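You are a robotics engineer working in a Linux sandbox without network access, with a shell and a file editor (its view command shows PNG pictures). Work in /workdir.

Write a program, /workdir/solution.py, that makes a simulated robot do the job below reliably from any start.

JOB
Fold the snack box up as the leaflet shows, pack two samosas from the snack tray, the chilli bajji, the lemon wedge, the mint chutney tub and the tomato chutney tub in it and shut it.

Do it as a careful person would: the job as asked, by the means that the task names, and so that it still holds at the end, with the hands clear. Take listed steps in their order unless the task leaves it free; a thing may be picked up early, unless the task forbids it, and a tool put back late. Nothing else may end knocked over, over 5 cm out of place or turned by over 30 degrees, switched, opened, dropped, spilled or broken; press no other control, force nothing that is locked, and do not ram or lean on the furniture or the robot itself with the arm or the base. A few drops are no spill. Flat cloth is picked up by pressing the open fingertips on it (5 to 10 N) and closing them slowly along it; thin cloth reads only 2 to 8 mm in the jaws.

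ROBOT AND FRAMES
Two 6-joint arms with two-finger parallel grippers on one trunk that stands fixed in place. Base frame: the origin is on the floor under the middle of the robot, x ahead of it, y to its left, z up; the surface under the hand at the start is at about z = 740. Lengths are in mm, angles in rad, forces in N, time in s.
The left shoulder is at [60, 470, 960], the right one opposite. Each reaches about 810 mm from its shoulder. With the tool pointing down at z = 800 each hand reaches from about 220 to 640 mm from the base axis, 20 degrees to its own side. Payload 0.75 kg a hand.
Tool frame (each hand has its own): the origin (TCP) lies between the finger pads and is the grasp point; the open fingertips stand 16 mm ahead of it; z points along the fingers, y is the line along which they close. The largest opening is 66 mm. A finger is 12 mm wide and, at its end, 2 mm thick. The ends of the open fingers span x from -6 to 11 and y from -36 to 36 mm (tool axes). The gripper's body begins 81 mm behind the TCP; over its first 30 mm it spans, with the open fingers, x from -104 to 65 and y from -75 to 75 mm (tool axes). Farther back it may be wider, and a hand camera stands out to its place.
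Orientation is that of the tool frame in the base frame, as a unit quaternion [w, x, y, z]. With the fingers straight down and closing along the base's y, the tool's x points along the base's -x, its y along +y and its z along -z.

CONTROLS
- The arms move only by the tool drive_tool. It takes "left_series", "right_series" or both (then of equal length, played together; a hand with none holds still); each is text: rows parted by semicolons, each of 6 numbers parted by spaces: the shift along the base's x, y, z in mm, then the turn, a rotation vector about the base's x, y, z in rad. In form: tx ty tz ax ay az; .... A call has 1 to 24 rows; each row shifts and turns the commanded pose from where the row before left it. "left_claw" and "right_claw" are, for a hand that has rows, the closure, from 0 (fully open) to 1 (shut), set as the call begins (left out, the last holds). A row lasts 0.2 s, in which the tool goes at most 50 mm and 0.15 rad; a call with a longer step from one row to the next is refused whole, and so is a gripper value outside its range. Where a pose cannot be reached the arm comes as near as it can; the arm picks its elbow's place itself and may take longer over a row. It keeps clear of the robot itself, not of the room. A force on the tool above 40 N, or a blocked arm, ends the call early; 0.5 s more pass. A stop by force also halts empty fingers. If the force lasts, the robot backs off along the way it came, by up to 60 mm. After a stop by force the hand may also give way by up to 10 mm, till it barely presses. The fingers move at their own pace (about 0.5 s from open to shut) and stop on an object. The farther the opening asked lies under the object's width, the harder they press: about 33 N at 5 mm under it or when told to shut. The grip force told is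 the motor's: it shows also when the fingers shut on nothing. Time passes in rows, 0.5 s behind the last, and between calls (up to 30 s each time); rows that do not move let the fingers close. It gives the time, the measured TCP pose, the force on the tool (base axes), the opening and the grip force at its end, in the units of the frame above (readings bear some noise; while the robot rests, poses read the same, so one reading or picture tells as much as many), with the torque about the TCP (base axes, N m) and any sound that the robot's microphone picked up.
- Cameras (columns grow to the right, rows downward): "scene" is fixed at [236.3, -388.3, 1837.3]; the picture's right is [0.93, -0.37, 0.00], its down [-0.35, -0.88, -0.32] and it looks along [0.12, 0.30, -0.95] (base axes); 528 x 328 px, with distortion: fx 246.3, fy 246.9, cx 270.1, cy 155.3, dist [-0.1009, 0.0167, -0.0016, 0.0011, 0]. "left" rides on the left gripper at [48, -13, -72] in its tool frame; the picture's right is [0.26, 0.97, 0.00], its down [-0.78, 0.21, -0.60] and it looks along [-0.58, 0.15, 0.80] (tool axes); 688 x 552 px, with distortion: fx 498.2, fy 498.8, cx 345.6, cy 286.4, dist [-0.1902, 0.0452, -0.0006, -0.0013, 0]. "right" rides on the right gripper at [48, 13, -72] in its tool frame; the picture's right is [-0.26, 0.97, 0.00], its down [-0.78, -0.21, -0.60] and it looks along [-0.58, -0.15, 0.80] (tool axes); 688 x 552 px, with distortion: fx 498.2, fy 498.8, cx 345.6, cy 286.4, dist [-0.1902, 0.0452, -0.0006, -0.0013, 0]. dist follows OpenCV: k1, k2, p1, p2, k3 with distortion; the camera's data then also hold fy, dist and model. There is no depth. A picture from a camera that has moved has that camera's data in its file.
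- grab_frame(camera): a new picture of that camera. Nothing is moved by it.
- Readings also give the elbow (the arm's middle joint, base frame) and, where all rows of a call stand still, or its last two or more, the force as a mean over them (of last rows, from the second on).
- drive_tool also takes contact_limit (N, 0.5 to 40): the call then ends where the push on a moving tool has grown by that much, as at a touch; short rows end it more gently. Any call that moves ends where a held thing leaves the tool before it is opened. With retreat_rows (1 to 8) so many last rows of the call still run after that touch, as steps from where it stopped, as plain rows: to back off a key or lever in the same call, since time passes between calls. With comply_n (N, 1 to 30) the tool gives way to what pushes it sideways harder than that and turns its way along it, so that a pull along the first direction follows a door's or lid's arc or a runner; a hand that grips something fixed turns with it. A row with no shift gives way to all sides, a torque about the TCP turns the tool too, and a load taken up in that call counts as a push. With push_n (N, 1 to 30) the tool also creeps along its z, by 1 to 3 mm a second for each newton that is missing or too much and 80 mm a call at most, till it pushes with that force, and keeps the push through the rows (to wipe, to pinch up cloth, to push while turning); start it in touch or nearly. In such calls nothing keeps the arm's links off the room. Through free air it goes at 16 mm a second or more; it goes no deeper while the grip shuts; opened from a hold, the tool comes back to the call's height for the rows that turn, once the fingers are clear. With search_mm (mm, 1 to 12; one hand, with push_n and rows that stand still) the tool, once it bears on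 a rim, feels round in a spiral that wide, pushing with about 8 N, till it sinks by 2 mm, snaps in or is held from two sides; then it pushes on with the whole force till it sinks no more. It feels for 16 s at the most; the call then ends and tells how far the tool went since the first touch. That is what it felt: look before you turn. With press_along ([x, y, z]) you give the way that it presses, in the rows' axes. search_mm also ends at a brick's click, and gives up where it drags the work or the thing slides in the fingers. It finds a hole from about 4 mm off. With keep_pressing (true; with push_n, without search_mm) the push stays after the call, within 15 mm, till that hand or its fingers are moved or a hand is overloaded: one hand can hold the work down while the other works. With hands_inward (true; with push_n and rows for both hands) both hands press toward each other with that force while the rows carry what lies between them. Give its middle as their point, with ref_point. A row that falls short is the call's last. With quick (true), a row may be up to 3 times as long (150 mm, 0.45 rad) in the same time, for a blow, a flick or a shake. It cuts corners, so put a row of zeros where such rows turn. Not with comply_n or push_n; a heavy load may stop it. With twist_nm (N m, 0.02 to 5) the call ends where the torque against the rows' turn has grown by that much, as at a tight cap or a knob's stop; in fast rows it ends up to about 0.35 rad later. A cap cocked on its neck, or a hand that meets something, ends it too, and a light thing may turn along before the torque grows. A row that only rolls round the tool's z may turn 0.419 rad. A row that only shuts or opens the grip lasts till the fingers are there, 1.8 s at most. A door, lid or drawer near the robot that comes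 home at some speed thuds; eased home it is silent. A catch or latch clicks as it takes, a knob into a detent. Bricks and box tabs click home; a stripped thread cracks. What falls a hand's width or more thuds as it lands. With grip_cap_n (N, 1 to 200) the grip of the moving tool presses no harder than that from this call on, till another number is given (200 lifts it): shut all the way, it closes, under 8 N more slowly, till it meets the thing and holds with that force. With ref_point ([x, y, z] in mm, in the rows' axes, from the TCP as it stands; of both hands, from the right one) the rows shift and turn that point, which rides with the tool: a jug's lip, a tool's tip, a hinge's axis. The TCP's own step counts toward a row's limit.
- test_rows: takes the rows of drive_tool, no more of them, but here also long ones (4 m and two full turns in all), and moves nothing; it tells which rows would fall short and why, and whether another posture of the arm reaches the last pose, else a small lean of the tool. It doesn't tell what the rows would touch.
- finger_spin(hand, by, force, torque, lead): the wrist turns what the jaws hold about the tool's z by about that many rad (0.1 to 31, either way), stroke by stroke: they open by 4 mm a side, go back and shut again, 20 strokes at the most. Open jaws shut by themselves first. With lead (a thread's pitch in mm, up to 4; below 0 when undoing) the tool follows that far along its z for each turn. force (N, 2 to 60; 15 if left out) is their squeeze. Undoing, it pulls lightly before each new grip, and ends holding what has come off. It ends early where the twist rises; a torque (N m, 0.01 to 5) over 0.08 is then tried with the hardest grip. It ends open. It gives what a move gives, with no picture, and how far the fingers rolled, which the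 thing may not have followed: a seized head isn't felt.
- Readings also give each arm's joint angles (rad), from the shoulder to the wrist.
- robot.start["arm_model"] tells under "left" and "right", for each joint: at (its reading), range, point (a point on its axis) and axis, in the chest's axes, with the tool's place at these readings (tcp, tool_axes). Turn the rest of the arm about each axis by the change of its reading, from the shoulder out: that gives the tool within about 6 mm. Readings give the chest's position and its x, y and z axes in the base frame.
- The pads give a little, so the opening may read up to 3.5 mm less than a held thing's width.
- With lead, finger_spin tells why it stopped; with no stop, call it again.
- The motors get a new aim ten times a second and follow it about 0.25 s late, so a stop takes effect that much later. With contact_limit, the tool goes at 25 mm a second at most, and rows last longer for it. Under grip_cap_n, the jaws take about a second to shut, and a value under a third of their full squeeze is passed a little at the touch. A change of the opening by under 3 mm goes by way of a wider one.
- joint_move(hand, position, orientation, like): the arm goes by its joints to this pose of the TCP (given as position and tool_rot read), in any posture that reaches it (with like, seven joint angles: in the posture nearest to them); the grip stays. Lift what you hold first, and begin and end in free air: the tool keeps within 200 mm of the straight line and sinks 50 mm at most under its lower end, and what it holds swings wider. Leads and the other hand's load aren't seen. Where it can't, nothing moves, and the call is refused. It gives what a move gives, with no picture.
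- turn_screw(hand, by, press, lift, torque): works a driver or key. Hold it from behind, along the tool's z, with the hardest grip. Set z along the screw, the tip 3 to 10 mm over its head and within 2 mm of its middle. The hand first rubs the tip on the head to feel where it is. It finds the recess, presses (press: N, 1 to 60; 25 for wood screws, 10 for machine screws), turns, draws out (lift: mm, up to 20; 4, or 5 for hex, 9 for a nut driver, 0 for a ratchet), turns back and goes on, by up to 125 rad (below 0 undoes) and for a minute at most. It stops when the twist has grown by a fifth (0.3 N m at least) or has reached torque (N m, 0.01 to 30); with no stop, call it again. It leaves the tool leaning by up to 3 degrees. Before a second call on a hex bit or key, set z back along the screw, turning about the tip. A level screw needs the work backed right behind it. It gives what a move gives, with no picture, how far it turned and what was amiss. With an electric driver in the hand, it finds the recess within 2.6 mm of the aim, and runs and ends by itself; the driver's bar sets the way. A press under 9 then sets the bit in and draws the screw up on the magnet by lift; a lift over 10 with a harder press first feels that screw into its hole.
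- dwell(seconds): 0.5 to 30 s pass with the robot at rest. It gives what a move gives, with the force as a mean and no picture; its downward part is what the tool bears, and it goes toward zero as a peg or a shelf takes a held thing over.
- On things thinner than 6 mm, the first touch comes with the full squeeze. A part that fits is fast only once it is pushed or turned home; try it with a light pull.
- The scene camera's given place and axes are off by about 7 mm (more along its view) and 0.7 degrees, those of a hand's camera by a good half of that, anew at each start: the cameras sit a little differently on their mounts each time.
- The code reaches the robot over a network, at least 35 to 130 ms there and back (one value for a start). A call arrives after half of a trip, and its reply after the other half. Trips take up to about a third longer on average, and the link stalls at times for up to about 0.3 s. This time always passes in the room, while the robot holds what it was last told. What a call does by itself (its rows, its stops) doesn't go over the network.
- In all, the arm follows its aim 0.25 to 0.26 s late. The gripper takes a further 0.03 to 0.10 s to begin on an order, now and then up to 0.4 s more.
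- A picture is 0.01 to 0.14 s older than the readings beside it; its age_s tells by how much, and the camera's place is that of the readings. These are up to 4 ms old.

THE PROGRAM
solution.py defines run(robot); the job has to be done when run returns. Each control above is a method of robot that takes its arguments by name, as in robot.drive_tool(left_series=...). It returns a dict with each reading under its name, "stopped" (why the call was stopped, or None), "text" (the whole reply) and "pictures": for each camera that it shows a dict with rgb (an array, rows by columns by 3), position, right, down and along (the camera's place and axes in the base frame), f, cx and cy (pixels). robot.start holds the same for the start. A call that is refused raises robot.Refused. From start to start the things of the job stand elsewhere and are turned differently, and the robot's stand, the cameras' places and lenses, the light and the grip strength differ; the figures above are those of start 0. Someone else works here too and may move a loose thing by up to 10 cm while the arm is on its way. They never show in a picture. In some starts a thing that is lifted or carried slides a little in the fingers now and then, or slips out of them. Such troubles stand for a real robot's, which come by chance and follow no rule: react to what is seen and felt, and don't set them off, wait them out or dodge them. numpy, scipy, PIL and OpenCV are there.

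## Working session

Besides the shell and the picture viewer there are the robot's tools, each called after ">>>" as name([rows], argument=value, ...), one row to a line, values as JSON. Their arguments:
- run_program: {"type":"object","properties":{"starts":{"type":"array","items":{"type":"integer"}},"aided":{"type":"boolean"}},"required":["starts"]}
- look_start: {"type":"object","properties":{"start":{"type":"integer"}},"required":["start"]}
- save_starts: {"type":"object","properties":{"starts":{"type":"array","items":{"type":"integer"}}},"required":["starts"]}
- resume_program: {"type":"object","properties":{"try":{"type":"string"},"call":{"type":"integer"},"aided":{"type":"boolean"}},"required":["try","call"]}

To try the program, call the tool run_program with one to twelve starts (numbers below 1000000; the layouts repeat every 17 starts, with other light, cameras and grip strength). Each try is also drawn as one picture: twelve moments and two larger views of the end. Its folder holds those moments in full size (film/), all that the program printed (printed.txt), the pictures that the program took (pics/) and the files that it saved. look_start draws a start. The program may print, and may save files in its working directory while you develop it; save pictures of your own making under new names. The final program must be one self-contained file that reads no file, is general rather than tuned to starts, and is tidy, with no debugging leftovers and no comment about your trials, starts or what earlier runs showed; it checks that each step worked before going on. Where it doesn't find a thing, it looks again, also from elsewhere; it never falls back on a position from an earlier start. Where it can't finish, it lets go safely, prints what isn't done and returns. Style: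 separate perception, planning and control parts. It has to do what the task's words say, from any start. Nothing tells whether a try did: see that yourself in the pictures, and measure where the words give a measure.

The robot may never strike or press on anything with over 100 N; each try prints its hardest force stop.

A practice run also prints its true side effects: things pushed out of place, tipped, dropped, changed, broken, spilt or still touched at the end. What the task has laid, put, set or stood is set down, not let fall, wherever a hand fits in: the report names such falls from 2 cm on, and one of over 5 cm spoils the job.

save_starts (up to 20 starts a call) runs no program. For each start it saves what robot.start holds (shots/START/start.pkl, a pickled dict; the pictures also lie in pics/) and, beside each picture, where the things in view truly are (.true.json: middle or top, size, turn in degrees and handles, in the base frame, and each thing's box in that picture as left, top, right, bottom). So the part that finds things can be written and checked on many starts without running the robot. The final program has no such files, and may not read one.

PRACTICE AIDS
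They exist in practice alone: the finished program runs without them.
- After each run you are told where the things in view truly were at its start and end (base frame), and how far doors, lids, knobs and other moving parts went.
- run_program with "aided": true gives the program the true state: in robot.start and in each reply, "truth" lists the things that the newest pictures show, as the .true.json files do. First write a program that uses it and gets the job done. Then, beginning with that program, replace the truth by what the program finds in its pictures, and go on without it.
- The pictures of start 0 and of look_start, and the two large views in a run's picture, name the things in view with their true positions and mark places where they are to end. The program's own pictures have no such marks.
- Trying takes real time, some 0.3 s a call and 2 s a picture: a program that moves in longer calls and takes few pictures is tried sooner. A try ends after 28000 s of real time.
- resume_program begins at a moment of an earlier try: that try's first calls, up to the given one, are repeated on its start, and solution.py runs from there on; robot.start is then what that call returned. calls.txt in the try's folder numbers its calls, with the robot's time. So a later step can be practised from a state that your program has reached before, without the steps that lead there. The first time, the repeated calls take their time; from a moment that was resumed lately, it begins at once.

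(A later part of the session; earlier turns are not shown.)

View /workdir/v/a.png

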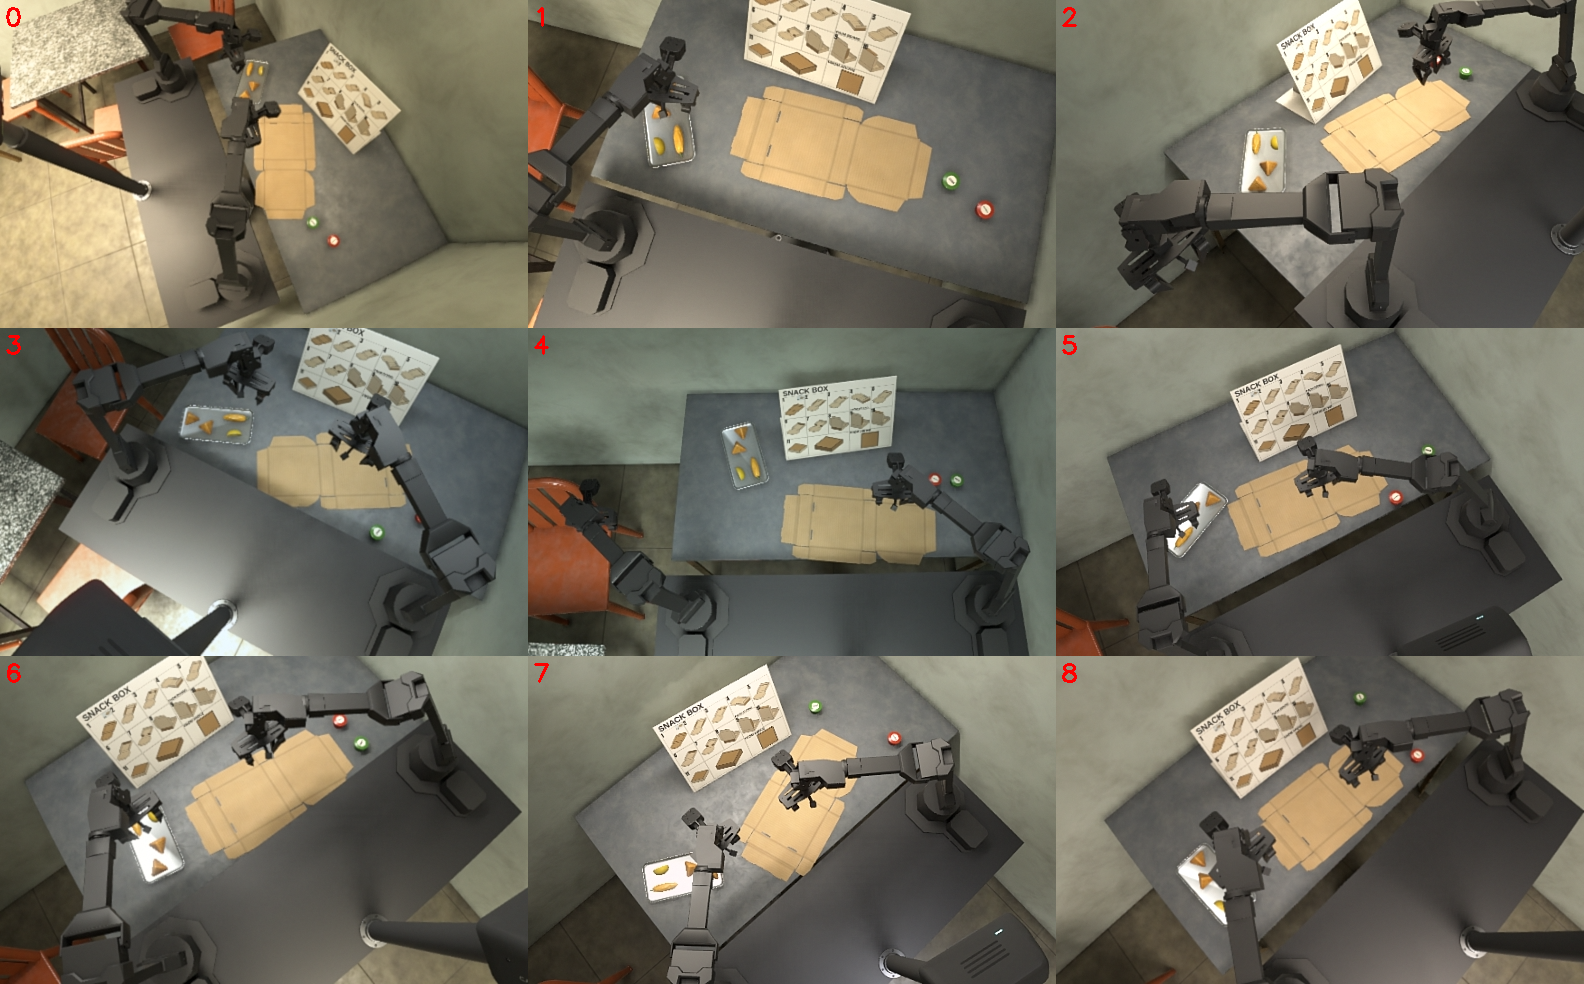

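View /workdir/v/b.png

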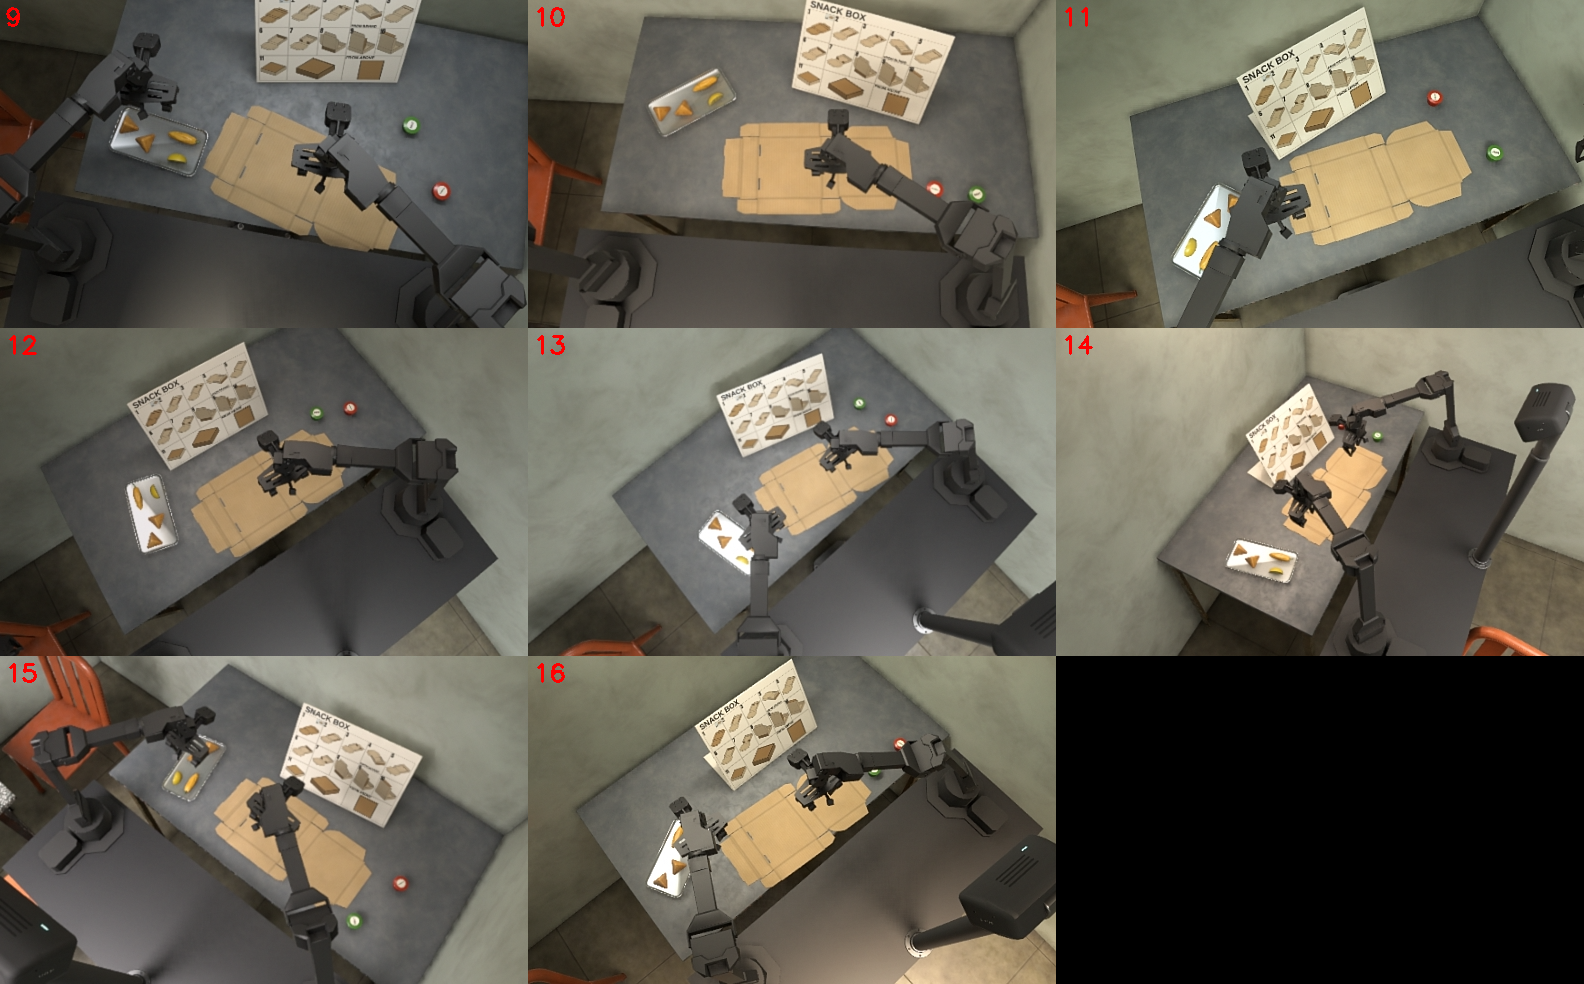

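```bash
cd /workdir; python3 -c "
import json
T=json.load(open('shots/1/pics/000_scene.true.json'))['things']
for t in T: print(t)
T=json.load(open('shots/15/pics/000_scene.true.json'))['things']
for t in T: print(t)
"
cat > solution.py <<'EOF'
import numpy as np, os, sys, time
from scipy.spatial.transform import Rotation as Rot
def q2R(q): return Rot.from_quat([q[1],q[2],q[3],q[0]]).as_matrix()
def run(robot):
    print(os.getcwd(), sys.version, os.listdir('.'))
    print([m for m in dir(robot) if not m.startswith('_')])
    st=robot.start
    cmd={h:(np.array(st[h+'_position'],float),q2R(st[h+'_tool_rot'])) for h in ('left','right')}
    def go(h,p,R):
        p0,R0=cmd[h]
        d=np.array(p)-p0; rv=Rot.from_matrix(R@R0.T).as_rotvec()
        n=int(max(np.linalg.norm(d)/40,np.linalg.norm(rv)/0.14))+1
        row=' '.join('%.4f'%v for v in np.r_[d/n,rv/n])
        r=robot.drive_tool(**{h+'_series':';'.join([row]*n+['0 0 0 0 0 0']*2)})
        cmd[h]=(np.array(p,float),R)
        print(p, r['text'], list(r['pictures']))
        return r
    D=np.diag([-1.,1,-1])
    def ori(yaw,pitch): return Rot.from_euler('z',yaw,degrees=True).as_matrix()@Rot.from_euler('y',-pitch,degrees=True).as_matrix()@D
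    go('left',[350,450,1050],ori(0,0))
    go('right',[400,-100,1050],ori(0,0))
    go('right',[480,-30,1000],ori(0,70))
    robot.grab_frame(camera='right')
    go('right',[550,50,950],ori(20,80))
    robot.grab_frame(camera='right')
    go('right',[450,-50,950],ori(20,30))
    robot.grab_frame(camera='right')
    go('right',[450,-400,1000],ori(0,0))
    go('left',[480,150,900],ori(-30,30))
    robot.grab_frame(camera='left')
    robot.grab_frame(camera='scene')
EOF
```

```text
{'name': 'snack box', 'centre': [469.0, 71.0, 741.0], 'size': [193.0, 193.0, 3.0], 'yaw': -179.0, 'tilt': 0, 'foot_top_z': [740.0, 743.0], 'box': [235, 103, 315, 182]}
{'name': 'samosa', 'centre': [437.0, 501.0, 762.0], 'size': [57.0, 52.0, 37.0], 'yaw': 178.0, 'tilt': 0, 'foot_top_z': [744.0, 781.0], 'box': [123, 105, 143, 118]}
{'name': 'snack box inside', 'top': [469.0, 70.0, 743.0], 'size': [166.0, 156.0], 'yaw': -179.0}
{'name': 'samosa', 'centre': [504.0, 510.0, 762.0], 'size': [57.0, 52.0, 37.0], 'yaw': 118.0, 'tilt': 0, 'foot_top_z': [744.0, 781.0]}
{'name': 'chilli bajji', 'centre': [371.0, 423.0, 756.0], 'size': [88.0, 28.0, 25.0], 'yaw': -152.0, 'tilt': 0, 'foot_top_z': [744.0, 769.0], 'box': [146, 125, 156, 157]}
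{'name': 'lemon wedge', 'centre': [340.0, 472.0, 755.0], 'size': [56.0, 23.0, 23.0], 'yaw': -142.0, 'tilt': 0, 'foot_top_z': [744.0, 767.0], 'box': [126, 137, 137, 155]}
{'name': 'mint chutney tub', 'centre': [467.0, -361.0, 755.0], 'size': [50.0, 50.0, 31.0], 'yaw': 55.0, 'tilt': 0, 'foot_top_z': [740.0, 771.0], 'box': [413, 172, 432, 189]}
{'name': 'tomato chutney tub', 'centre': [414.0, -472.0, 755.0], 'size': [50.0, 50.0, 31.0], 'yaw': 47.0, 'tilt': 0, 'foot_top_z': [740.0, 771.0], 'box': [446, 200, 466, 218]}
{'name': 'snack tray', 'centre': [415.0, 479.0, 746.0], 'size': [140.0, 270.0, 12.0], 'yaw': 118.0, 'tilt': 0, 'foot_top_z': [740.0, 752.0], 'box': [115, 75, 168, 168]}
{'name': 'snack box inner wall', 'centre': [465.0, 246.0, 741.0], 'handles': [[464.0, 262.0, 741.0]], 'moves': 'turns', 'axis': [1.0, 0.02, 0.0], 'pivot': [465.0, 223.0, 741.0], 'now': 0.0, 'shut_open': [90.0, 0.0], 'box': [202, 96, 235, 159]}
{'name': 'snack box wall top', 'centre': [465.0, 220.0, 741.0], 'moves': 'turns', 'axis': [1.0, 0.02, 0.0], 'pivot': [465.0, 216.0, 741.0], 'now': -0.0, 'shut_open': [90.0, 0.0], 'box': [217, 100, 237, 159]}
{'name': 'snack box front wall', 'centre': [466.0, 192.0, 741.0], 'moves': 'turns', 'axis': [1.0, 0.02, 0.0], 'pivot': [467.0, 168.0, 741.0], 'now': -0.0, 'shut_open': [90.0, 0.0], 'box': [218, 99, 253, 164]}
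{'name': 'snack box right front ear', 'centre': [345.0, 191.0, 741.0], 'handles': [[349.0, 214.0, 741.0]], 'moves': 'turns', 'axis': [1.0, 0.02, 0.0], 'pivot': [345.0, 162.0, 741.0], 'now': -0.0, 'shut_open': [90.0, 0.0], 'box': [213, 161, 236, 180]}
{'name': 'snack box left front ear', 'centre': [586.0, 197.0, 741.0], 'handles': [[576.0, 219.0, 741.0]], 'moves': 'turns', 'axis': [1.0, 0.02, 0.0], 'pivot': [588.0, 168.0, 741.0], 'now': -0.0, 'shut_open': [90.0, 0.0], 'box': [235, 86, 257, 103]}
{'name': 'snack box right side', 'centre': [348.0, 69.0, 741.0], 'moves': 'turns', 'axis': [-0.02, 1.0, 0.0], 'pivot': [372.0, 69.0, 741.0], 'now': 0.0, 'shut_open': [90.0, 0.0], 'box': [231, 164, 299, 197]}
{'name': 'snack box left side', 'centre': [590.0, 74.0, 741.0], 'moves': 'turns', 'axis': [0.02, -1.0, 0.0], 'pivot': [565.0, 74.0, 741.0], 'now': 0.0, 'shut_open': [90.0, 0.0], 'box': [254, 88, 318, 118]}
{'name': 'snack box', 'centre': [457.0, 21.0, 741.0], 'size': [193.0, 193.0, 3.0], 'yaw': 180.0, 'tilt': 0, 'foot_top_z': [740.0, 743.0], 'box': [234, 150, 311, 208]}
{'name': 'samosa', 'centre': [492.0, 417.0, 762.0], 'size': [57.0, 52.0, 37.0], 'yaw': 162.0, 'tilt': 0, 'foot_top_z': [744.0, 781.0]}
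{'name': 'snack box inside', 'top': [457.0, 19.0, 743.0], 'size': [166.0, 156.0], 'yaw': 180.0}
{'name': 'samosa', 'centre': [559.0, 407.0, 762.0], 'size': [57.0, 52.0, 37.0], 'yaw': 102.0, 'tilt': 0, 'foot_top_z': [744.0, 781.0], 'box': [206, 85, 219, 97]}
{'name': 'chilli bajji', 'centre': [408.0, 360.0, 756.0], 'size': [88.0, 28.0, 25.0], 'yaw': -168.0, 'tilt': 0, 'foot_top_z': [744.0, 769.0], 'box': [184, 117, 199, 138]}
{'name': 'lemon wedge', 'centre': [392.0, 415.0, 755.0], 'size': [56.0, 23.0, 23.0], 'yaw': -158.0, 'tilt': 0, 'foot_top_z': [744.0, 767.0], 'box': [173, 115, 183, 129]}
{'name': 'mint chutney tub', 'centre': [353.0, -388.0, 755.0], 'size': [50.0, 50.0, 31.0], 'yaw': 40.0, 'tilt': 0, 'foot_top_z': [740.0, 771.0], 'box': [346, 257, 363, 273]}
{'name': 'tomato chutney tub', 'centre': [548.0, -442.0, 755.0], 'size': [50.0, 50.0, 31.0], 'yaw': -22.0, 'tilt': 0, 'foot_top_z': [740.0, 771.0], 'box': [393, 220, 408, 235]}
{'name': 'snack box right back ear', 'centre': [335.0, -98.0, 741.0], 'handles': [[339.0, -119.0, 741.0]], 'moves': 'turns', 'axis': [-1.0, 0.01, 0.0], 'pivot': [335.0, -71.0, 741.0], 'now': 0.0, 'shut_open': [90.0, 0.0], 'box': [268, 208, 287, 225]}
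{'name': 'snack box right side', 'centre': [336.0, 22.0, 741.0], 'moves': 'turns', 'axis': [0.01, 1.0, 0.0], 'pivot': [360.0, 22.0, 741.0], 'now': 0.0, 'shut_open': [90.0, 0.0], 'box': [226, 175, 276, 218]}
{'name': 'snack box back wall', 'centre': [456.0, -100.0, 741.0], 'moves': 'turns', 'axis': [-1.0, 0.01, 0.0], 'pivot': [456.0, -75.0, 741.0], 'now': -0.0, 'shut_open': [90.0, 0.0], 'box': [277, 167, 323, 213]}
{'name': 'snack box inner wall', 'centre': [458.0, 196.0, 741.0], 'handles': [[458.0, 212.0, 741.0]], 'moves': 'turns', 'axis': [1.0, -0.01, 0.0], 'pivot': [458.0, 173.0, 741.0], 'now': 0.0, 'shut_open': [90.0, 0.0], 'box': [214, 123, 256, 165]}
{'name': 'snack box wall top', 'centre': [458.0, 169.0, 741.0], 'moves': 'turns', 'axis': [1.0, -0.01, 0.0], 'pivot': [458.0, 166.0, 741.0], 'now': -0.0, 'shut_open': [90.0, 0.0], 'box': [223, 129, 257, 166]}
{'name': 'snack box right front ear', 'centre': [337.0, 144.0, 741.0], 'handles': [[342.0, 167.0, 741.0]], 'moves': 'turns', 'axis': [1.0, -0.01, 0.0], 'pivot': [336.0, 115.0, 741.0], 'now': -0.0, 'shut_open': [90.0, 0.0], 'box': [215, 166, 234, 184]}
{'name': 'snack tray', 'centre': [466.0, 402.0, 746.0], 'size': [140.0, 270.0, 12.0], 'yaw': 102.0, 'tilt': 0, 'foot_top_z': [740.0, 752.0], 'box': [162, 78, 226, 145]}
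{'name': 'snack box right lid wing', 'centre': [344.0, -218.0, 741.0], 'handles': [[331.0, -228.0, 741.0]], 'moves': 'turns', 'axis': [0.01, 1.0, 0.0], 'pivot': [363.0, -215.0, 741.0], 'now': 0.0, 'shut_open': [90.0, 0.0], 'box': [314, 245, 331, 250]}
```

>>> run_program(starts=[1], aided=true)

```text
start 1: the program ran to its end; ended at 18 s after 12 calls; force stops 0; side effects: none; picture: runs/002_start1/film.png
truly, at the start (base frame, mm): snack box middle [469.0, 71.0, 741.0], turned -179.0 degrees; samosa middle [437.0, 501.0, 762.0], turned 178.0 degrees; snack box inside top [469.0, 70.0, 743.0], turned -179.0 degrees; samosa middle [504.0, 510.0, 762.0], turned 118.0 degrees; chilli bajji middle [371.0, 423.0, 756.0], turned -152.0 degrees; lemon wedge middle [340.0, 472.0, 755.0], turned -142.0 degrees; mint chutney tub middle [467.0, -361.0, 755.0], turned 55.0 degrees; tomato chutney tub middle [414.0, -472.0, 755.0], turned 47.0 degrees; snack tray middle [415.0, 479.0, 746.0], turned 118.0 degrees; snack box inner wall middle [465.0, 246.0, 741.0], turned to 0.0 degrees (shut 90.0, open 0.0); snack box wall top middle [465.0, 220.0, 741.0], turned to -0.0 degrees (shut 90.0, open 0.0); snack box front wall middle [466.0, 192.0, 741.0], turned to -0.0 degrees (shut 90.0, open 0.0); snack box right front ear middle [345.0, 191.0, 741.0], turned to -0.0 degrees (shut 90.0, open 0.0); snack box left front ear middle [586.0, 197.0, 741.0], turned to -0.0 degrees (shut 90.0, open 0.0); snack box right side middle [348.0, 69.0, 741.0], turned to 0.0 degrees (shut 90.0, open 0.0); snack box left side middle [590.0, 74.0, 741.0], turned to 0.0 degrees (shut 90.0, open 0.0)
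truly, at the end (base frame, mm): snack box middle [469.0, 71.0, 741.0], turned -179.0 degrees; samosa middle [437.0, 501.0, 762.0], turned 178.0 degrees; snack box inside top [469.0, 70.0, 743.0], turned -179.0 degrees; samosa middle [504.0, 510.0, 762.0], turned 118.0 degrees; chilli bajji middle [371.0, 423.0, 756.0], turned -152.0 degrees; mint chutney tub middle [467.0, -361.0, 755.0], turned 55.0 degrees; tomato chutney tub middle [414.0, -472.0, 755.0], turned 47.0 degrees; snack box front wall middle [466.0, 192.0, 741.0], turned to -0.0 degrees (shut 90.0, open 0.0); snack box wall top middle [465.0, 220.0, 741.0], turned to -0.0 degrees (shut 90.0, open 0.0); snack box inner wall middle [465.0, 246.0, 741.0], turned to 0.0 degrees (shut 90.0, open 0.0); snack box left front ear middle [586.0, 197.0, 741.0], turned to -0.0 degrees (shut 90.0, open 0.0); snack box left side middle [590.0, 74.0, 741.0], turned to 0.0 degrees (shut 90.0, open 0.0); snack box right front ear middle [345.0, 191.0, 741.0], turned to -0.0 degrees (shut 90.0, open 0.0); snack box right side middle [348.0, 69.0, 741.0], turned to 0.0 degrees (shut 90.0, open 0.0); snack box back wall middle [472.0, -49.0, 741.0], turned to -0.0 degrees (shut 90.0, open 0.0); leaflet middle [748.0, 103.0, 873.0], turned -94.0 degrees
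truly, parts that move: snack box inner wall turns from 90 (shut) to 0 (open) degrees: 0 at the start, 0 to 0 on the way, 0 at the end; snack box wall top turns from 90 (shut) to 0 (open) degrees: -0 at the start, -0 to -0 on the way, -0 at the end; snack box front wall turns from 90 (shut) to 0 (open) degrees: -0 at the start, -0 to -0 on the way, -0 at the end; snack box right front ear turns from 90 (shut) to 0 (open) degrees: -0 at the start, -0 to -0 on the way, -0 at the end; snack box left front ear turns from 90 (shut) to 0 (open) degrees: -0 at the start, -0 to -0 on the way, -0 at the end; snack box right side turns from 90 (shut) to 0 (open) degrees: 0 at the start, 0 to 0 on the way, 0 at the end; snack box left side turns from 90 (shut) to 0 (open) degrees: 0 at the start, 0 to 0 on the way, 0 at the end; snack box right back ear turns from 90 (shut) to 0 (open) degrees: 0 at the start, 0 to 0 on the way, 0 at the end
.3]
left_mean force: [3.84, -0.95, 0.92]
left_ft_torque: [0.05, 0.0, 0.08]
left_gripper_width: 66.0
left_grip_force: 0.0
left_joint angles: [0.072, -0.218, 0.0, 1.845, 0.003, 1.517, 0.07]
left_elbow: [52.6, 469.1, 1266.6]
right_position: [447.4, -51.9, 927.8]
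right_tool_rot: [0.245, -0.17, 0.954, 0.027]
right_contact_force: [1.0, 1.7, -4.8]
right_mean force: [1.03, 2.06, -4.18]
right_ft_torque: [0.12, -0.11, -0.02]
right_gripper_width: 65.9
right_grip_force: 0.3
right_joint angles: [0.923, 0.531, 0.0, 1.33, -0.37, 0.904, 0.745]
right_elbow: [183.5, -306.3, 1193.0]
right joints allow a turn about the tool's z of: [2.269, -3.665]
chest position: [-0.2, -0.0, 960.2]
chest axes: [[1.0, 0.0, 0.0], [0.0, 1.0, 0.0], [0.0, 0.0, 1.0]] []
[450, -400, 1000] t: 14.8
left_position: [351.3, 448.7, 1049.4]
left_tool_rot: [0.0, 0.001, 1.0, -0.002]
left_contact_force: [3.1, -1.2, 0.6]
left_mean force: [3.57, -1.0, 0.55]
left_ft_torque: [0.04, -0.05, 0.09]
left_gripper_width: 66.0
left_grip_force: 0.0
left_joint angles: [0.072, -0.22, 0.0, 1.847, 0.003, 1.517, 0.068]
left_elbow: [52.6, 469.1, 1266.6]
right_position: [448.3, -400.6, 990.7]
right_tool_rot: [-0.011, 0.002, 1.0, -0.006]
right_contact_force: [0.3, 0.5, -2.9]
right_mean force: [0.49, 0.09, -4.23]
right_ft_torque: [-0.03, -0.1, -0.1]
right_gripper_width: 65.9
right_grip_force: 0.0
right_joint angles: [0.182, 0.154, 0.0, 1.607, -0.009, 1.405, 0.185]
right_elbow: [161.8, -451.3, 1246.9]
right joints allow a turn about the tool's z of: [2.793, -3.142]
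chest position: [-0.2, -0.0, 960.2]
chest axes: [[1.0, 0.0, 0.0], [0.0, 1.0, 0.0], [0.0, 0.0, 1.0]] []
[480, 150, 900] t: 17.6
left_position: [477.8, 154.6, 895.7]
left_tool_rot: [0.246, 0.251, 0.934, -0.065]
left_contact_force: [-5.3, 5.0, 1.8]
left_mean force: [-5.31, 4.72, 0.67]
left_ft_torque: [0.09, 0.12, -0.01]
left_gripper_width: 66.0
left_grip_force: 0.0
left_joint angles: [0.677, 0.375, 0.0, 1.71, -0.147, 0.555, 0.253]
left_elbow: [190.3, 367.2, 1215.3]
right_position: [448.5, -400.6, 991.4]
right_tool_rot: [-0.01, 0.002, 1.0, -0.006]
right_contact_force: [1.0, 0.5, -3.9]
right_mean force: [0.57, 0.31, -3.76]
right_ft_torque: [0.0, -0.07, -0.09]
right_gripper_width: 65.9
right_grip_force: 0.0
right_joint angles: [0.182, 0.154, 0.0, 1.606, -0.009, 1.405, 0.183]
right_elbow: [161.8, -451.3, 1246.9]
left joints allow a turn about the tool's z of: [3.316, -2.793]
chest position: [-0.2, -0.0, 960.2]
chest axes: [[1.0, 0.0, 0.0], [0.0, 1.0, 0.0], [0.0, 0.0, 1.0]] []
```

```bash
cd /workdir; ls -R runs | head -60; head -60 runs/002_start1/printed.txt; cat runs/002_start1/calls.txt
```

```text
runs:
002_start1

runs/002_start1:
calls.txt
film
film.png
pics
printed.txt
solution.py

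runs/002_start1/film:
00_0s.png
01_0s.png
02_5s.png
03_5s.png
04_12s.png
05_12s.png
06_18s.png
07_18s.png
08_18s.png
09_18s.png
10_18s.png
11_18s.png

runs/002_start1/pics:
000_left.json
000_left.png
000_right.json
000_right.png
000_scene.json
000_scene.png
005_right.json
005_right.png
007_right.json
007_right.png
010_right.json
010_right.png
014_left.json
014_left.png
015_scene.json
015_scene.png
/workdir/runs/002_start1 3.13.15 (main, Aug  5 2026, 12:25:43) [GCC 15.3.0] ['.link', 'solution.py', 'printed.txt', 'pics']
['Refused', 'start']
[350, 450, 1050] t: 1.6
left_position: [352.5, 448.2, 1049.8]
left_tool_rot: [0.0, 0.001, 1.0, -0.001]
left_contact_force: [7.0, -2.2, 2.5]
left_mean force: [5.62, -1.09, 2.39]
left_ft_torque: [0.08, -0.02, 0.1]
left_gripper_width: 66.0
left_grip_force: 0.0
left_joint angles: [0.073, -0.216, 0.0, 1.841, 0.002, 1.517, 0.07]
left_elbow: [54.3, 471.4, 1262.7]
right_position: [300.9, -580.3, 1036.2]
right_tool_rot: [-0.01, 0.001, 1.0, 0.004]
right_contact_force: [-1.5, 0.8, -1.2]
right_mean force: [-2.03, 0.83, -1.29]
right_ft_torque: [-0.01, -0.13, 0.01]
right_gripper_width: 65.9
right_grip_force: 0.1
right_joint angles: [-0.428, -0.291, 0.0, 1.957, -0.002, 1.499, -0.428]
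right_elbow: [34.9, -455.9, 1264.9]
left joints allow a turn about the tool's z of: [2.967, -2.967]
chest position: [-0.2, -0.0, 960.2]
chest axes: [[1.0, 0.0, 0.0], [0.0, 1.0, 0.0], [0.0, 0.0, 1.0]] []
[400, -100, 1050] t: 5.1
left_position: [352.1, 448.4, 1049.6]
left_tool_rot: [0.0, 0.001, 1.0, -0.002]
left_contact_force: [5.3, -1.0, 2.2]
left_mean force: [5.35, -1.1, 1.89]
left_ft_torque: [0.08, 0.0, 0.1]
left_gripper_width: 66.0
left_grip_force: 0.1
left_joint angles: [0.073, -0.218, 0.0, 1.843, 0.003, 1.517, 0.07]
left_elbow: [56.4, 469.5, 1267.0]
right_position: [399.7, -101.5, 1045.0]
right_tool_rot: [0.001, -0.001, 1.0, -0.012]
right_contact_force: [-9.1, -10.0, -5.4]
right_mean force: [-6.8, -7.8, -4.19]
right_ft_torque: [0.1, -0.04, 0.11]
right_gripper_width: 65.9
right_grip_force: 0.1
right_joint angles: [0.833, 0.567, 0.0, 0.791, -0.017, 1.801, 0.827]
right_elbow: [199.9, -315.5, 1179.8]
right joints allow a turn about the tool's z of: [2.094, -3.84]
chest position: [-0.2, -0.0, 960.2]
chest axes: [[1.0, 0.0, 0.0], [0.0, 1.0, 0.0], [0.0, 0.0, 1.0]] []
[480, -30, 1000] t: 7.9
left_position: [351.7, 448.5, 1049.5]
left_tool_rot: [0.0, 0.001, 1.0, -0.002]
left_contact_force: [4.8, -1.2, 1.5]
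left_mean force: [4.71, -1.0, 1.14]
left_ft_torque: [0.05, 0.0, 0.08]
left_gripper_width: 66.0
left_grip_force: 0.0
left_joint angles: [0.072, -0.218, 0.0, 1.845, 0.003, 1.517, 0.07]
left_elbow: [56.4, 469.5, 1267.0]
right_position: [482.6, -32.3, 994.8]
right_tool_rot: [0.574, 0.001, 0.819, -0.008]
right_contact_force: [-0.2, -1.1, 2.6]
right_mean force: [0.46, -0.2, 2.2]
1 1.6 s drive_tool
2 5.1 s drive_tool
3 7.9 s drive_tool
4 7.9 s grab_frame
5 9.5 s drive_tool
6 9.6 s grab_frame
7 12.0 s drive_tool
8 12.0 s grab_frame
9 14.8 s drive_tool
10 17.6 s drive_tool
11 17.6 s grab_frame
12 17.7 s grab_frame
```

View /workdir/runs/002_start1/film.png

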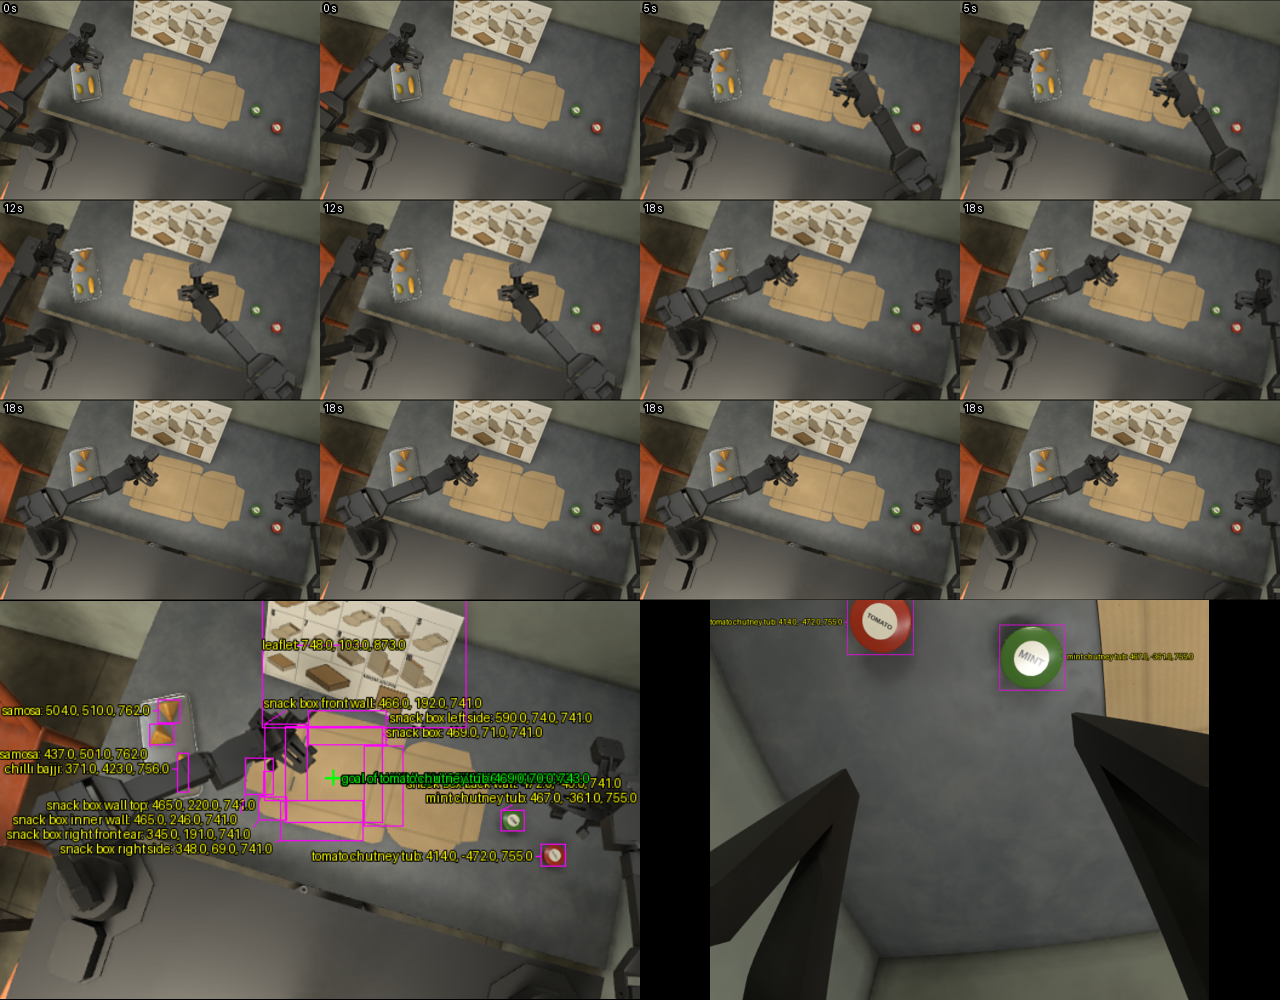

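```bash
cd /workdir; python3 -c "
import cv2,numpy as np
a=[cv2.imread('runs/002_start1/pics/'+n+'.png')[::-1,::-1] for n in ['005_right','007_right','010_right','014_left']]
cv2.imwrite('v/a.png',np.vstack([np.hstack(a[:2]),np.hstack(a[2:])]))"
```

```text
(no output)
```

View /workdir/v/a.png

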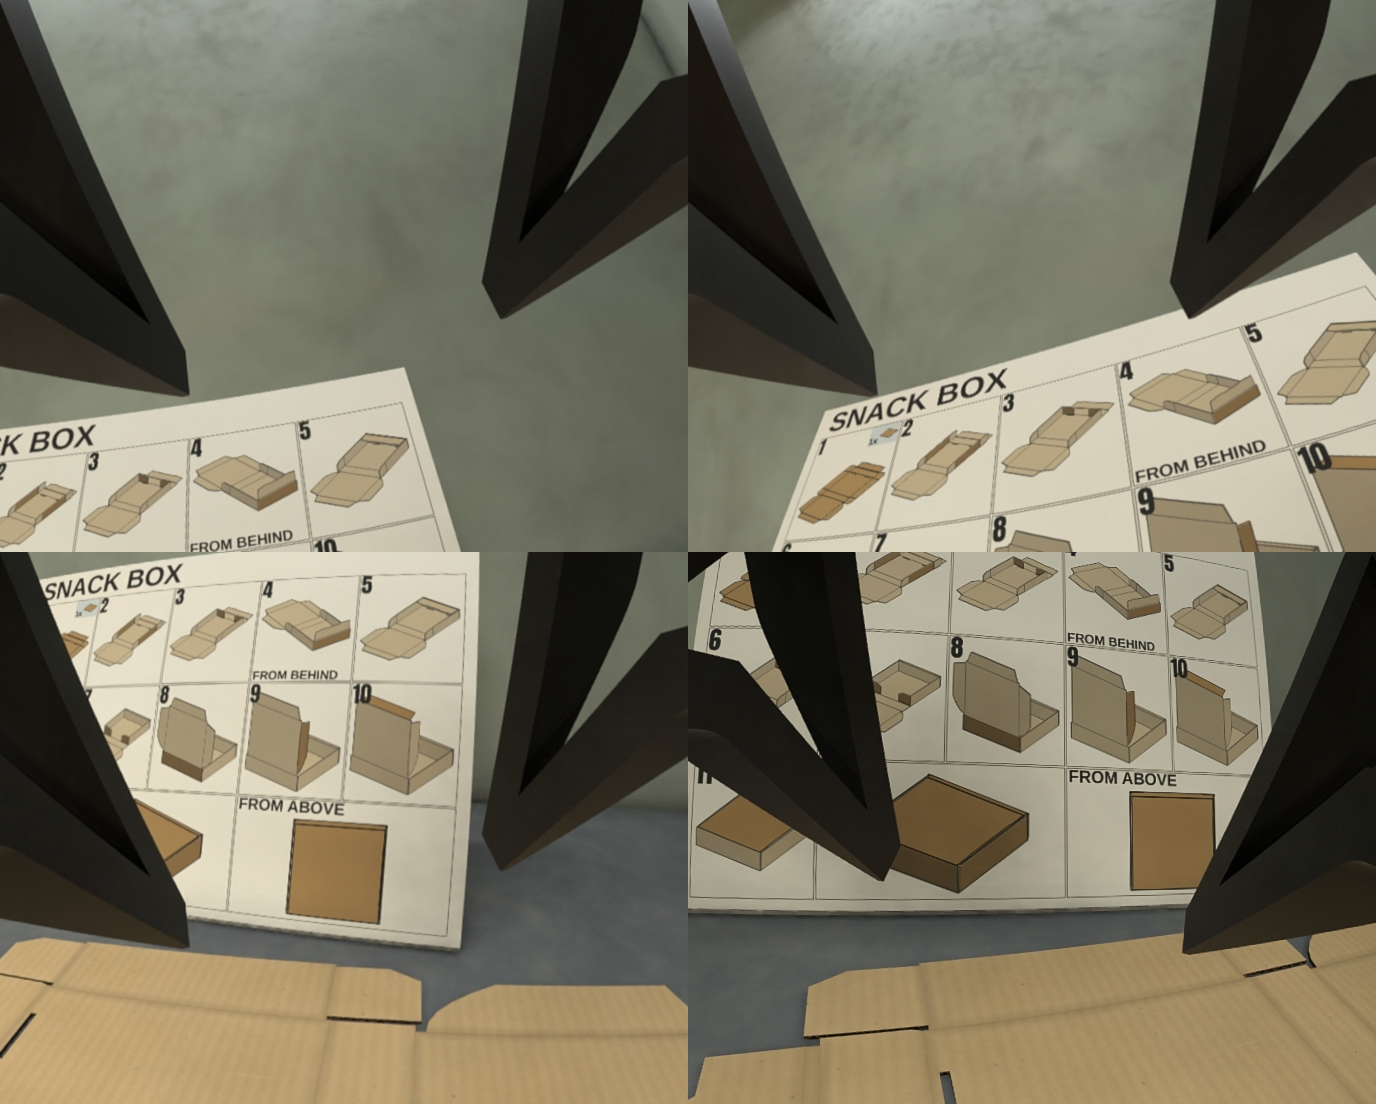

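```bash
cd /workdir; cat > solution.py <<'EOF'
import numpy as np, os, sys, time, json
from scipy.spatial.transform import Rotation as Rot
def q2R(q): return Rot.from_quat([q[1],q[2],q[3],q[0]]).as_matrix()
def run(robot):
    st=robot.start
    cmd={h:(np.array(st[h+'_position'],float),q2R(st[h+'_tool_rot'])) for h in ('left','right')}
    def go(h,p,R,claw=None):
        p0,R0=cmd[h]
        d=np.array(p)-p0; rv=Rot.from_matrix(R@R0.T).as_rotvec()
        n=int(max(np.linalg.norm(d)/40,np.linalg.norm(rv)/0.14))+1
        row=' '.join('%.4f'%v for v in np.r_[d/n,rv/n])
        kw={h+'_series':';'.join([row]*n+['0 0 0 0 0 0']*2)}
        if claw is not None: kw[h+'_claw']=claw
        r=robot.drive_tool(**kw)
        cmd[h]=(np.array(p,float),R)
        print(p, r[h+'_position'], r['stopped'])
        return r
    def look(c):
        r=robot.grab_frame(camera=c)
        return r
    D=np.diag([-1.,1,-1])
    def ori(yaw,pitch): return Rot.from_euler('z',yaw,degrees=True).as_matrix()@Rot.from_euler('y',-pitch,degrees=True).as_matrix()@D
    for y,z in [(200,1000),(100,1000),(200,920),(100,920)]:
        go('left',[610,y,z],ori(-10,35)); r=look('left')
    print(r.keys()); print(r['text'])
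    for t in r['truth']['things'] if isinstance(r['truth'],dict) else r['truth']: print(t)
    for p in [(430,200,880),(330,200,880),(530,200,880),(450,130,950)]:
        go('left',p,ori(-15,-36)); r=look('left')
    go('left',[350,450,1050],ori(0,0),1.0);look('left')
    for p in [(450,-250,900),(450,-150,900),(380,-60,880),(480,-60,880)]:
        go('right',p,ori(15,-36)); r=look('right')
        for t in r['truth']['things'] if isinstance(r['truth'],dict) else r['truth']: print(t)
    go('right',[350,-450,1050],ori(0,0),1.0);look('right')
    r=look('scene')
    for t in r['truth']['things'] if isinstance(r['truth'],dict) else r['truth']: print(t)
EOF
```

```text
(no output)
```

>>> run_program(starts=[1], aided=true)

```text
start 1: the program ran to its end; ended at 29 s after 29 calls; force stops 0; side effects: none; picture: runs/003_start1/film.png
truly, at the start (base frame, mm): snack box middle [469.0, 71.0, 741.0], turned -179.0 degrees; samosa middle [437.0, 501.0, 762.0], turned 178.0 degrees; snack box inside top [469.0, 70.0, 743.0], turned -179.0 degrees; samosa middle [504.0, 510.0, 762.0], turned 118.0 degrees; chilli bajji middle [371.0, 423.0, 756.0], turned -152.0 degrees; lemon wedge middle [340.0, 472.0, 755.0], turned -142.0 degrees; mint chutney tub middle [467.0, -361.0, 755.0], turned 55.0 degrees; tomato chutney tub middle [414.0, -472.0, 755.0], turned 47.0 degrees; snack tray middle [415.0, 479.0, 746.0], turned 118.0 degrees; snack box inner wall middle [465.0, 246.0, 741.0], turned to 0.0 degrees (shut 90.0, open 0.0); snack box wall top middle [465.0, 220.0, 741.0], turned to -0.0 degrees (shut 90.0, open 0.0); snack box front wall middle [466.0, 192.0, 741.0], turned to -0.0 degrees (shut 90.0, open 0.0); snack box right front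 ear middle [345.0, 191.0, 741.0], turned to -0.0 degrees (shut 90.0, open 0.0); snack box left front ear middle [586.0, 197.0, 741.0], turned to -0.0 degrees (shut 90.0, open 0.0); snack box right side middle [348.0, 69.0, 741.0], turned to 0.0 degrees (shut 90.0, open 0.0); snack box left side middle [590.0, 74.0, 741.0], turned to 0.0 degrees (shut 90.0, open 0.0)
truly, at the end (base frame, mm): snack box middle [469.0, 71.0, 741.0], turned -179.0 degrees; samosa middle [437.0, 501.0, 762.0], turned 178.0 degrees; snack box inside top [469.0, 70.0, 743.0], turned -179.0 degrees; samosa middle [504.0, 510.0, 762.0], turned 118.0 degrees; chilli bajji middle [371.0, 423.0, 756.0], turned -152.0 degrees; lemon wedge middle [340.0, 472.0, 755.0], turned -142.0 degrees; mint chutney tub middle [467.0, -361.0, 755.0], turned 55.0 degrees; tomato chutney tub middle [414.0, -472.0, 755.0], turned 47.0 degrees; snack tray middle [415.0, 479.0, 746.0], turned 118.0 degrees; snack box right front ear middle [345.0, 191.0, 741.0], turned to -0.0 degrees (shut 90.0, open 0.0); snack box inner wall middle [465.0, 246.0, 741.0], turned to 0.0 degrees (shut 90.0, open 0.0); snack box wall top middle [465.0, 220.0, 741.0], turned to -0.0 degrees (shut 90.0, open 0.0); snack box lid flap middle [477.0, -276.0, 741.0], turned to 0.0 degrees (shut 90.0, open 0.0); snack box front wall middle [466.0, 192.0, 741.0], turned to -0.0 degrees (shut 90.0, open 0.0)
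truly, parts that move: snack box inner wall turns from 90 (shut) to 0 (open) degrees: 0 at the start, 0 to 0 on the way, 0 at the end; snack box wall top turns from 90 (shut) to 0 (open) degrees: -0 at the start, -0 to -0 on the way, -0 at the end; snack box front wall turns from 90 (shut) to 0 (open) degrees: -0 at the start, -0 to -0 on the way, -0 at the end; snack box right front ear turns from 90 (shut) to 0 (open) degrees: -0 at the start, -0 to -0 on the way, -0 at the end; snack box left front ear turns from 90 (shut) to 0 (open) degrees: -0 at the start, -0 to -0 on the way, -0 at the end; snack box right side turns from 90 (shut) to 0 (open) degrees: 0 at the start, 0 to 0 on the way, 0 at the end; snack box left side turns from 90 (shut) to 0 (open) degrees: 0 at the start, 0 to 0 on the way, 0 at the end; snack box left back ear turns from 90 (shut) to 0 (open) degrees: 0 at the start, 0 to 0 on the way, 0 at the end
ow': 0.0, 'shut_open': [90.0, 0.0]}
{'name': 'snack box left side', 'centre': [590.0, 74.0, 741.0], 'moves': 'turns', 'axis': [0.02, -1.0, 0.0], 'pivot': [565.0, 74.0, 741.0], 'now': 0.0, 'shut_open': [90.0, 0.0]}
[350, -450, 1050] [263.6, -484.7, 1051.5] None
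{'name': 'snack box', 'centre': [469.0, 71.0, 741.0], 'size': [193.0, 193.0, 3.0], 'yaw': -179.0, 'tilt': 0, 'foot_top_z': [740.0, 743.0]}
{'name': 'samosa', 'centre': [437.0, 501.0, 762.0], 'size': [57.0, 52.0, 37.0], 'yaw': 178.0, 'tilt': 0, 'foot_top_z': [744.0, 781.0]}
{'name': 'snack box inside', 'top': [469.0, 70.0, 743.0], 'size': [166.0, 156.0], 'yaw': -179.0}
{'name': 'samosa', 'centre': [504.0, 510.0, 762.0], 'size': [57.0, 52.0, 37.0], 'yaw': 118.0, 'tilt': 0, 'foot_top_z': [744.0, 781.0]}
{'name': 'chilli bajji', 'centre': [371.0, 423.0, 756.0], 'size': [88.0, 28.0, 25.0], 'yaw': -152.0, 'tilt': 0, 'foot_top_z': [744.0, 769.0]}
{'name': 'lemon wedge', 'centre': [340.0, 472.0, 755.0], 'size': [56.0, 23.0, 23.0], 'yaw': -142.0, 'tilt': 0, 'foot_top_z': [744.0, 767.0]}
{'name': 'mint chutney tub', 'centre': [467.0, -361.0, 755.0], 'size': [50.0, 50.0, 31.0], 'yaw': 55.0, 'tilt': 0, 'foot_top_z': [740.0, 771.0]}
{'name': 'tomato chutney tub', 'centre': [414.0, -472.0, 755.0], 'size': [50.0, 50.0, 31.0], 'yaw': 47.0, 'tilt': 0, 'foot_top_z': [740.0, 771.0]}
{'name': 'snack tray', 'centre': [415.0, 479.0, 746.0], 'size': [140.0, 270.0, 12.0], 'yaw': 118.0, 'tilt': 0, 'foot_top_z': [740.0, 752.0]}
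{'name': 'snack box right front ear', 'centre': [345.0, 191.0, 741.0], 'handles': [[349.0, 214.0, 741.0]], 'moves': 'turns', 'axis': [1.0, 0.02, 0.0], 'pivot': [345.0, 162.0, 741.0], 'now': -0.0, 'shut_open': [90.0, 0.0]}
{'name': 'snack box inner wall', 'centre': [465.0, 246.0, 741.0], 'handles': [[464.0, 262.0, 741.0]], 'moves': 'turns', 'axis': [1.0, 0.02, 0.0], 'pivot': [465.0, 223.0, 741.0], 'now': 0.0, 'shut_open': [90.0, 0.0]}
{'name': 'snack box wall top', 'centre': [465.0, 220.0, 741.0], 'moves': 'turns', 'axis': [1.0, 0.02, 0.0], 'pivot': [465.0, 216.0, 741.0], 'now': -0.0, 'shut_open': [90.0, 0.0]}
{'name': 'snack box lid flap', 'centre': [477.0, -276.0, 741.0], 'handles': [[478.0, -288.0, 741.0]], 'moves': 'turns', 'axis': [-1.0, -0.02, 0.0], 'pivot': [477.0, -256.0, 741.0], 'now': 0.0, 'shut_open': [90.0, 0.0]}
{'name': 'snack box front wall', 'centre': [466.0, 192.0, 741.0], 'moves': 'turns', 'axis': [1.0, 0.02, 0.0], 'pivot': [467.0, 168.0, 741.0], 'now': -0.0, 'shut_open': [90.0, 0.0]}
```

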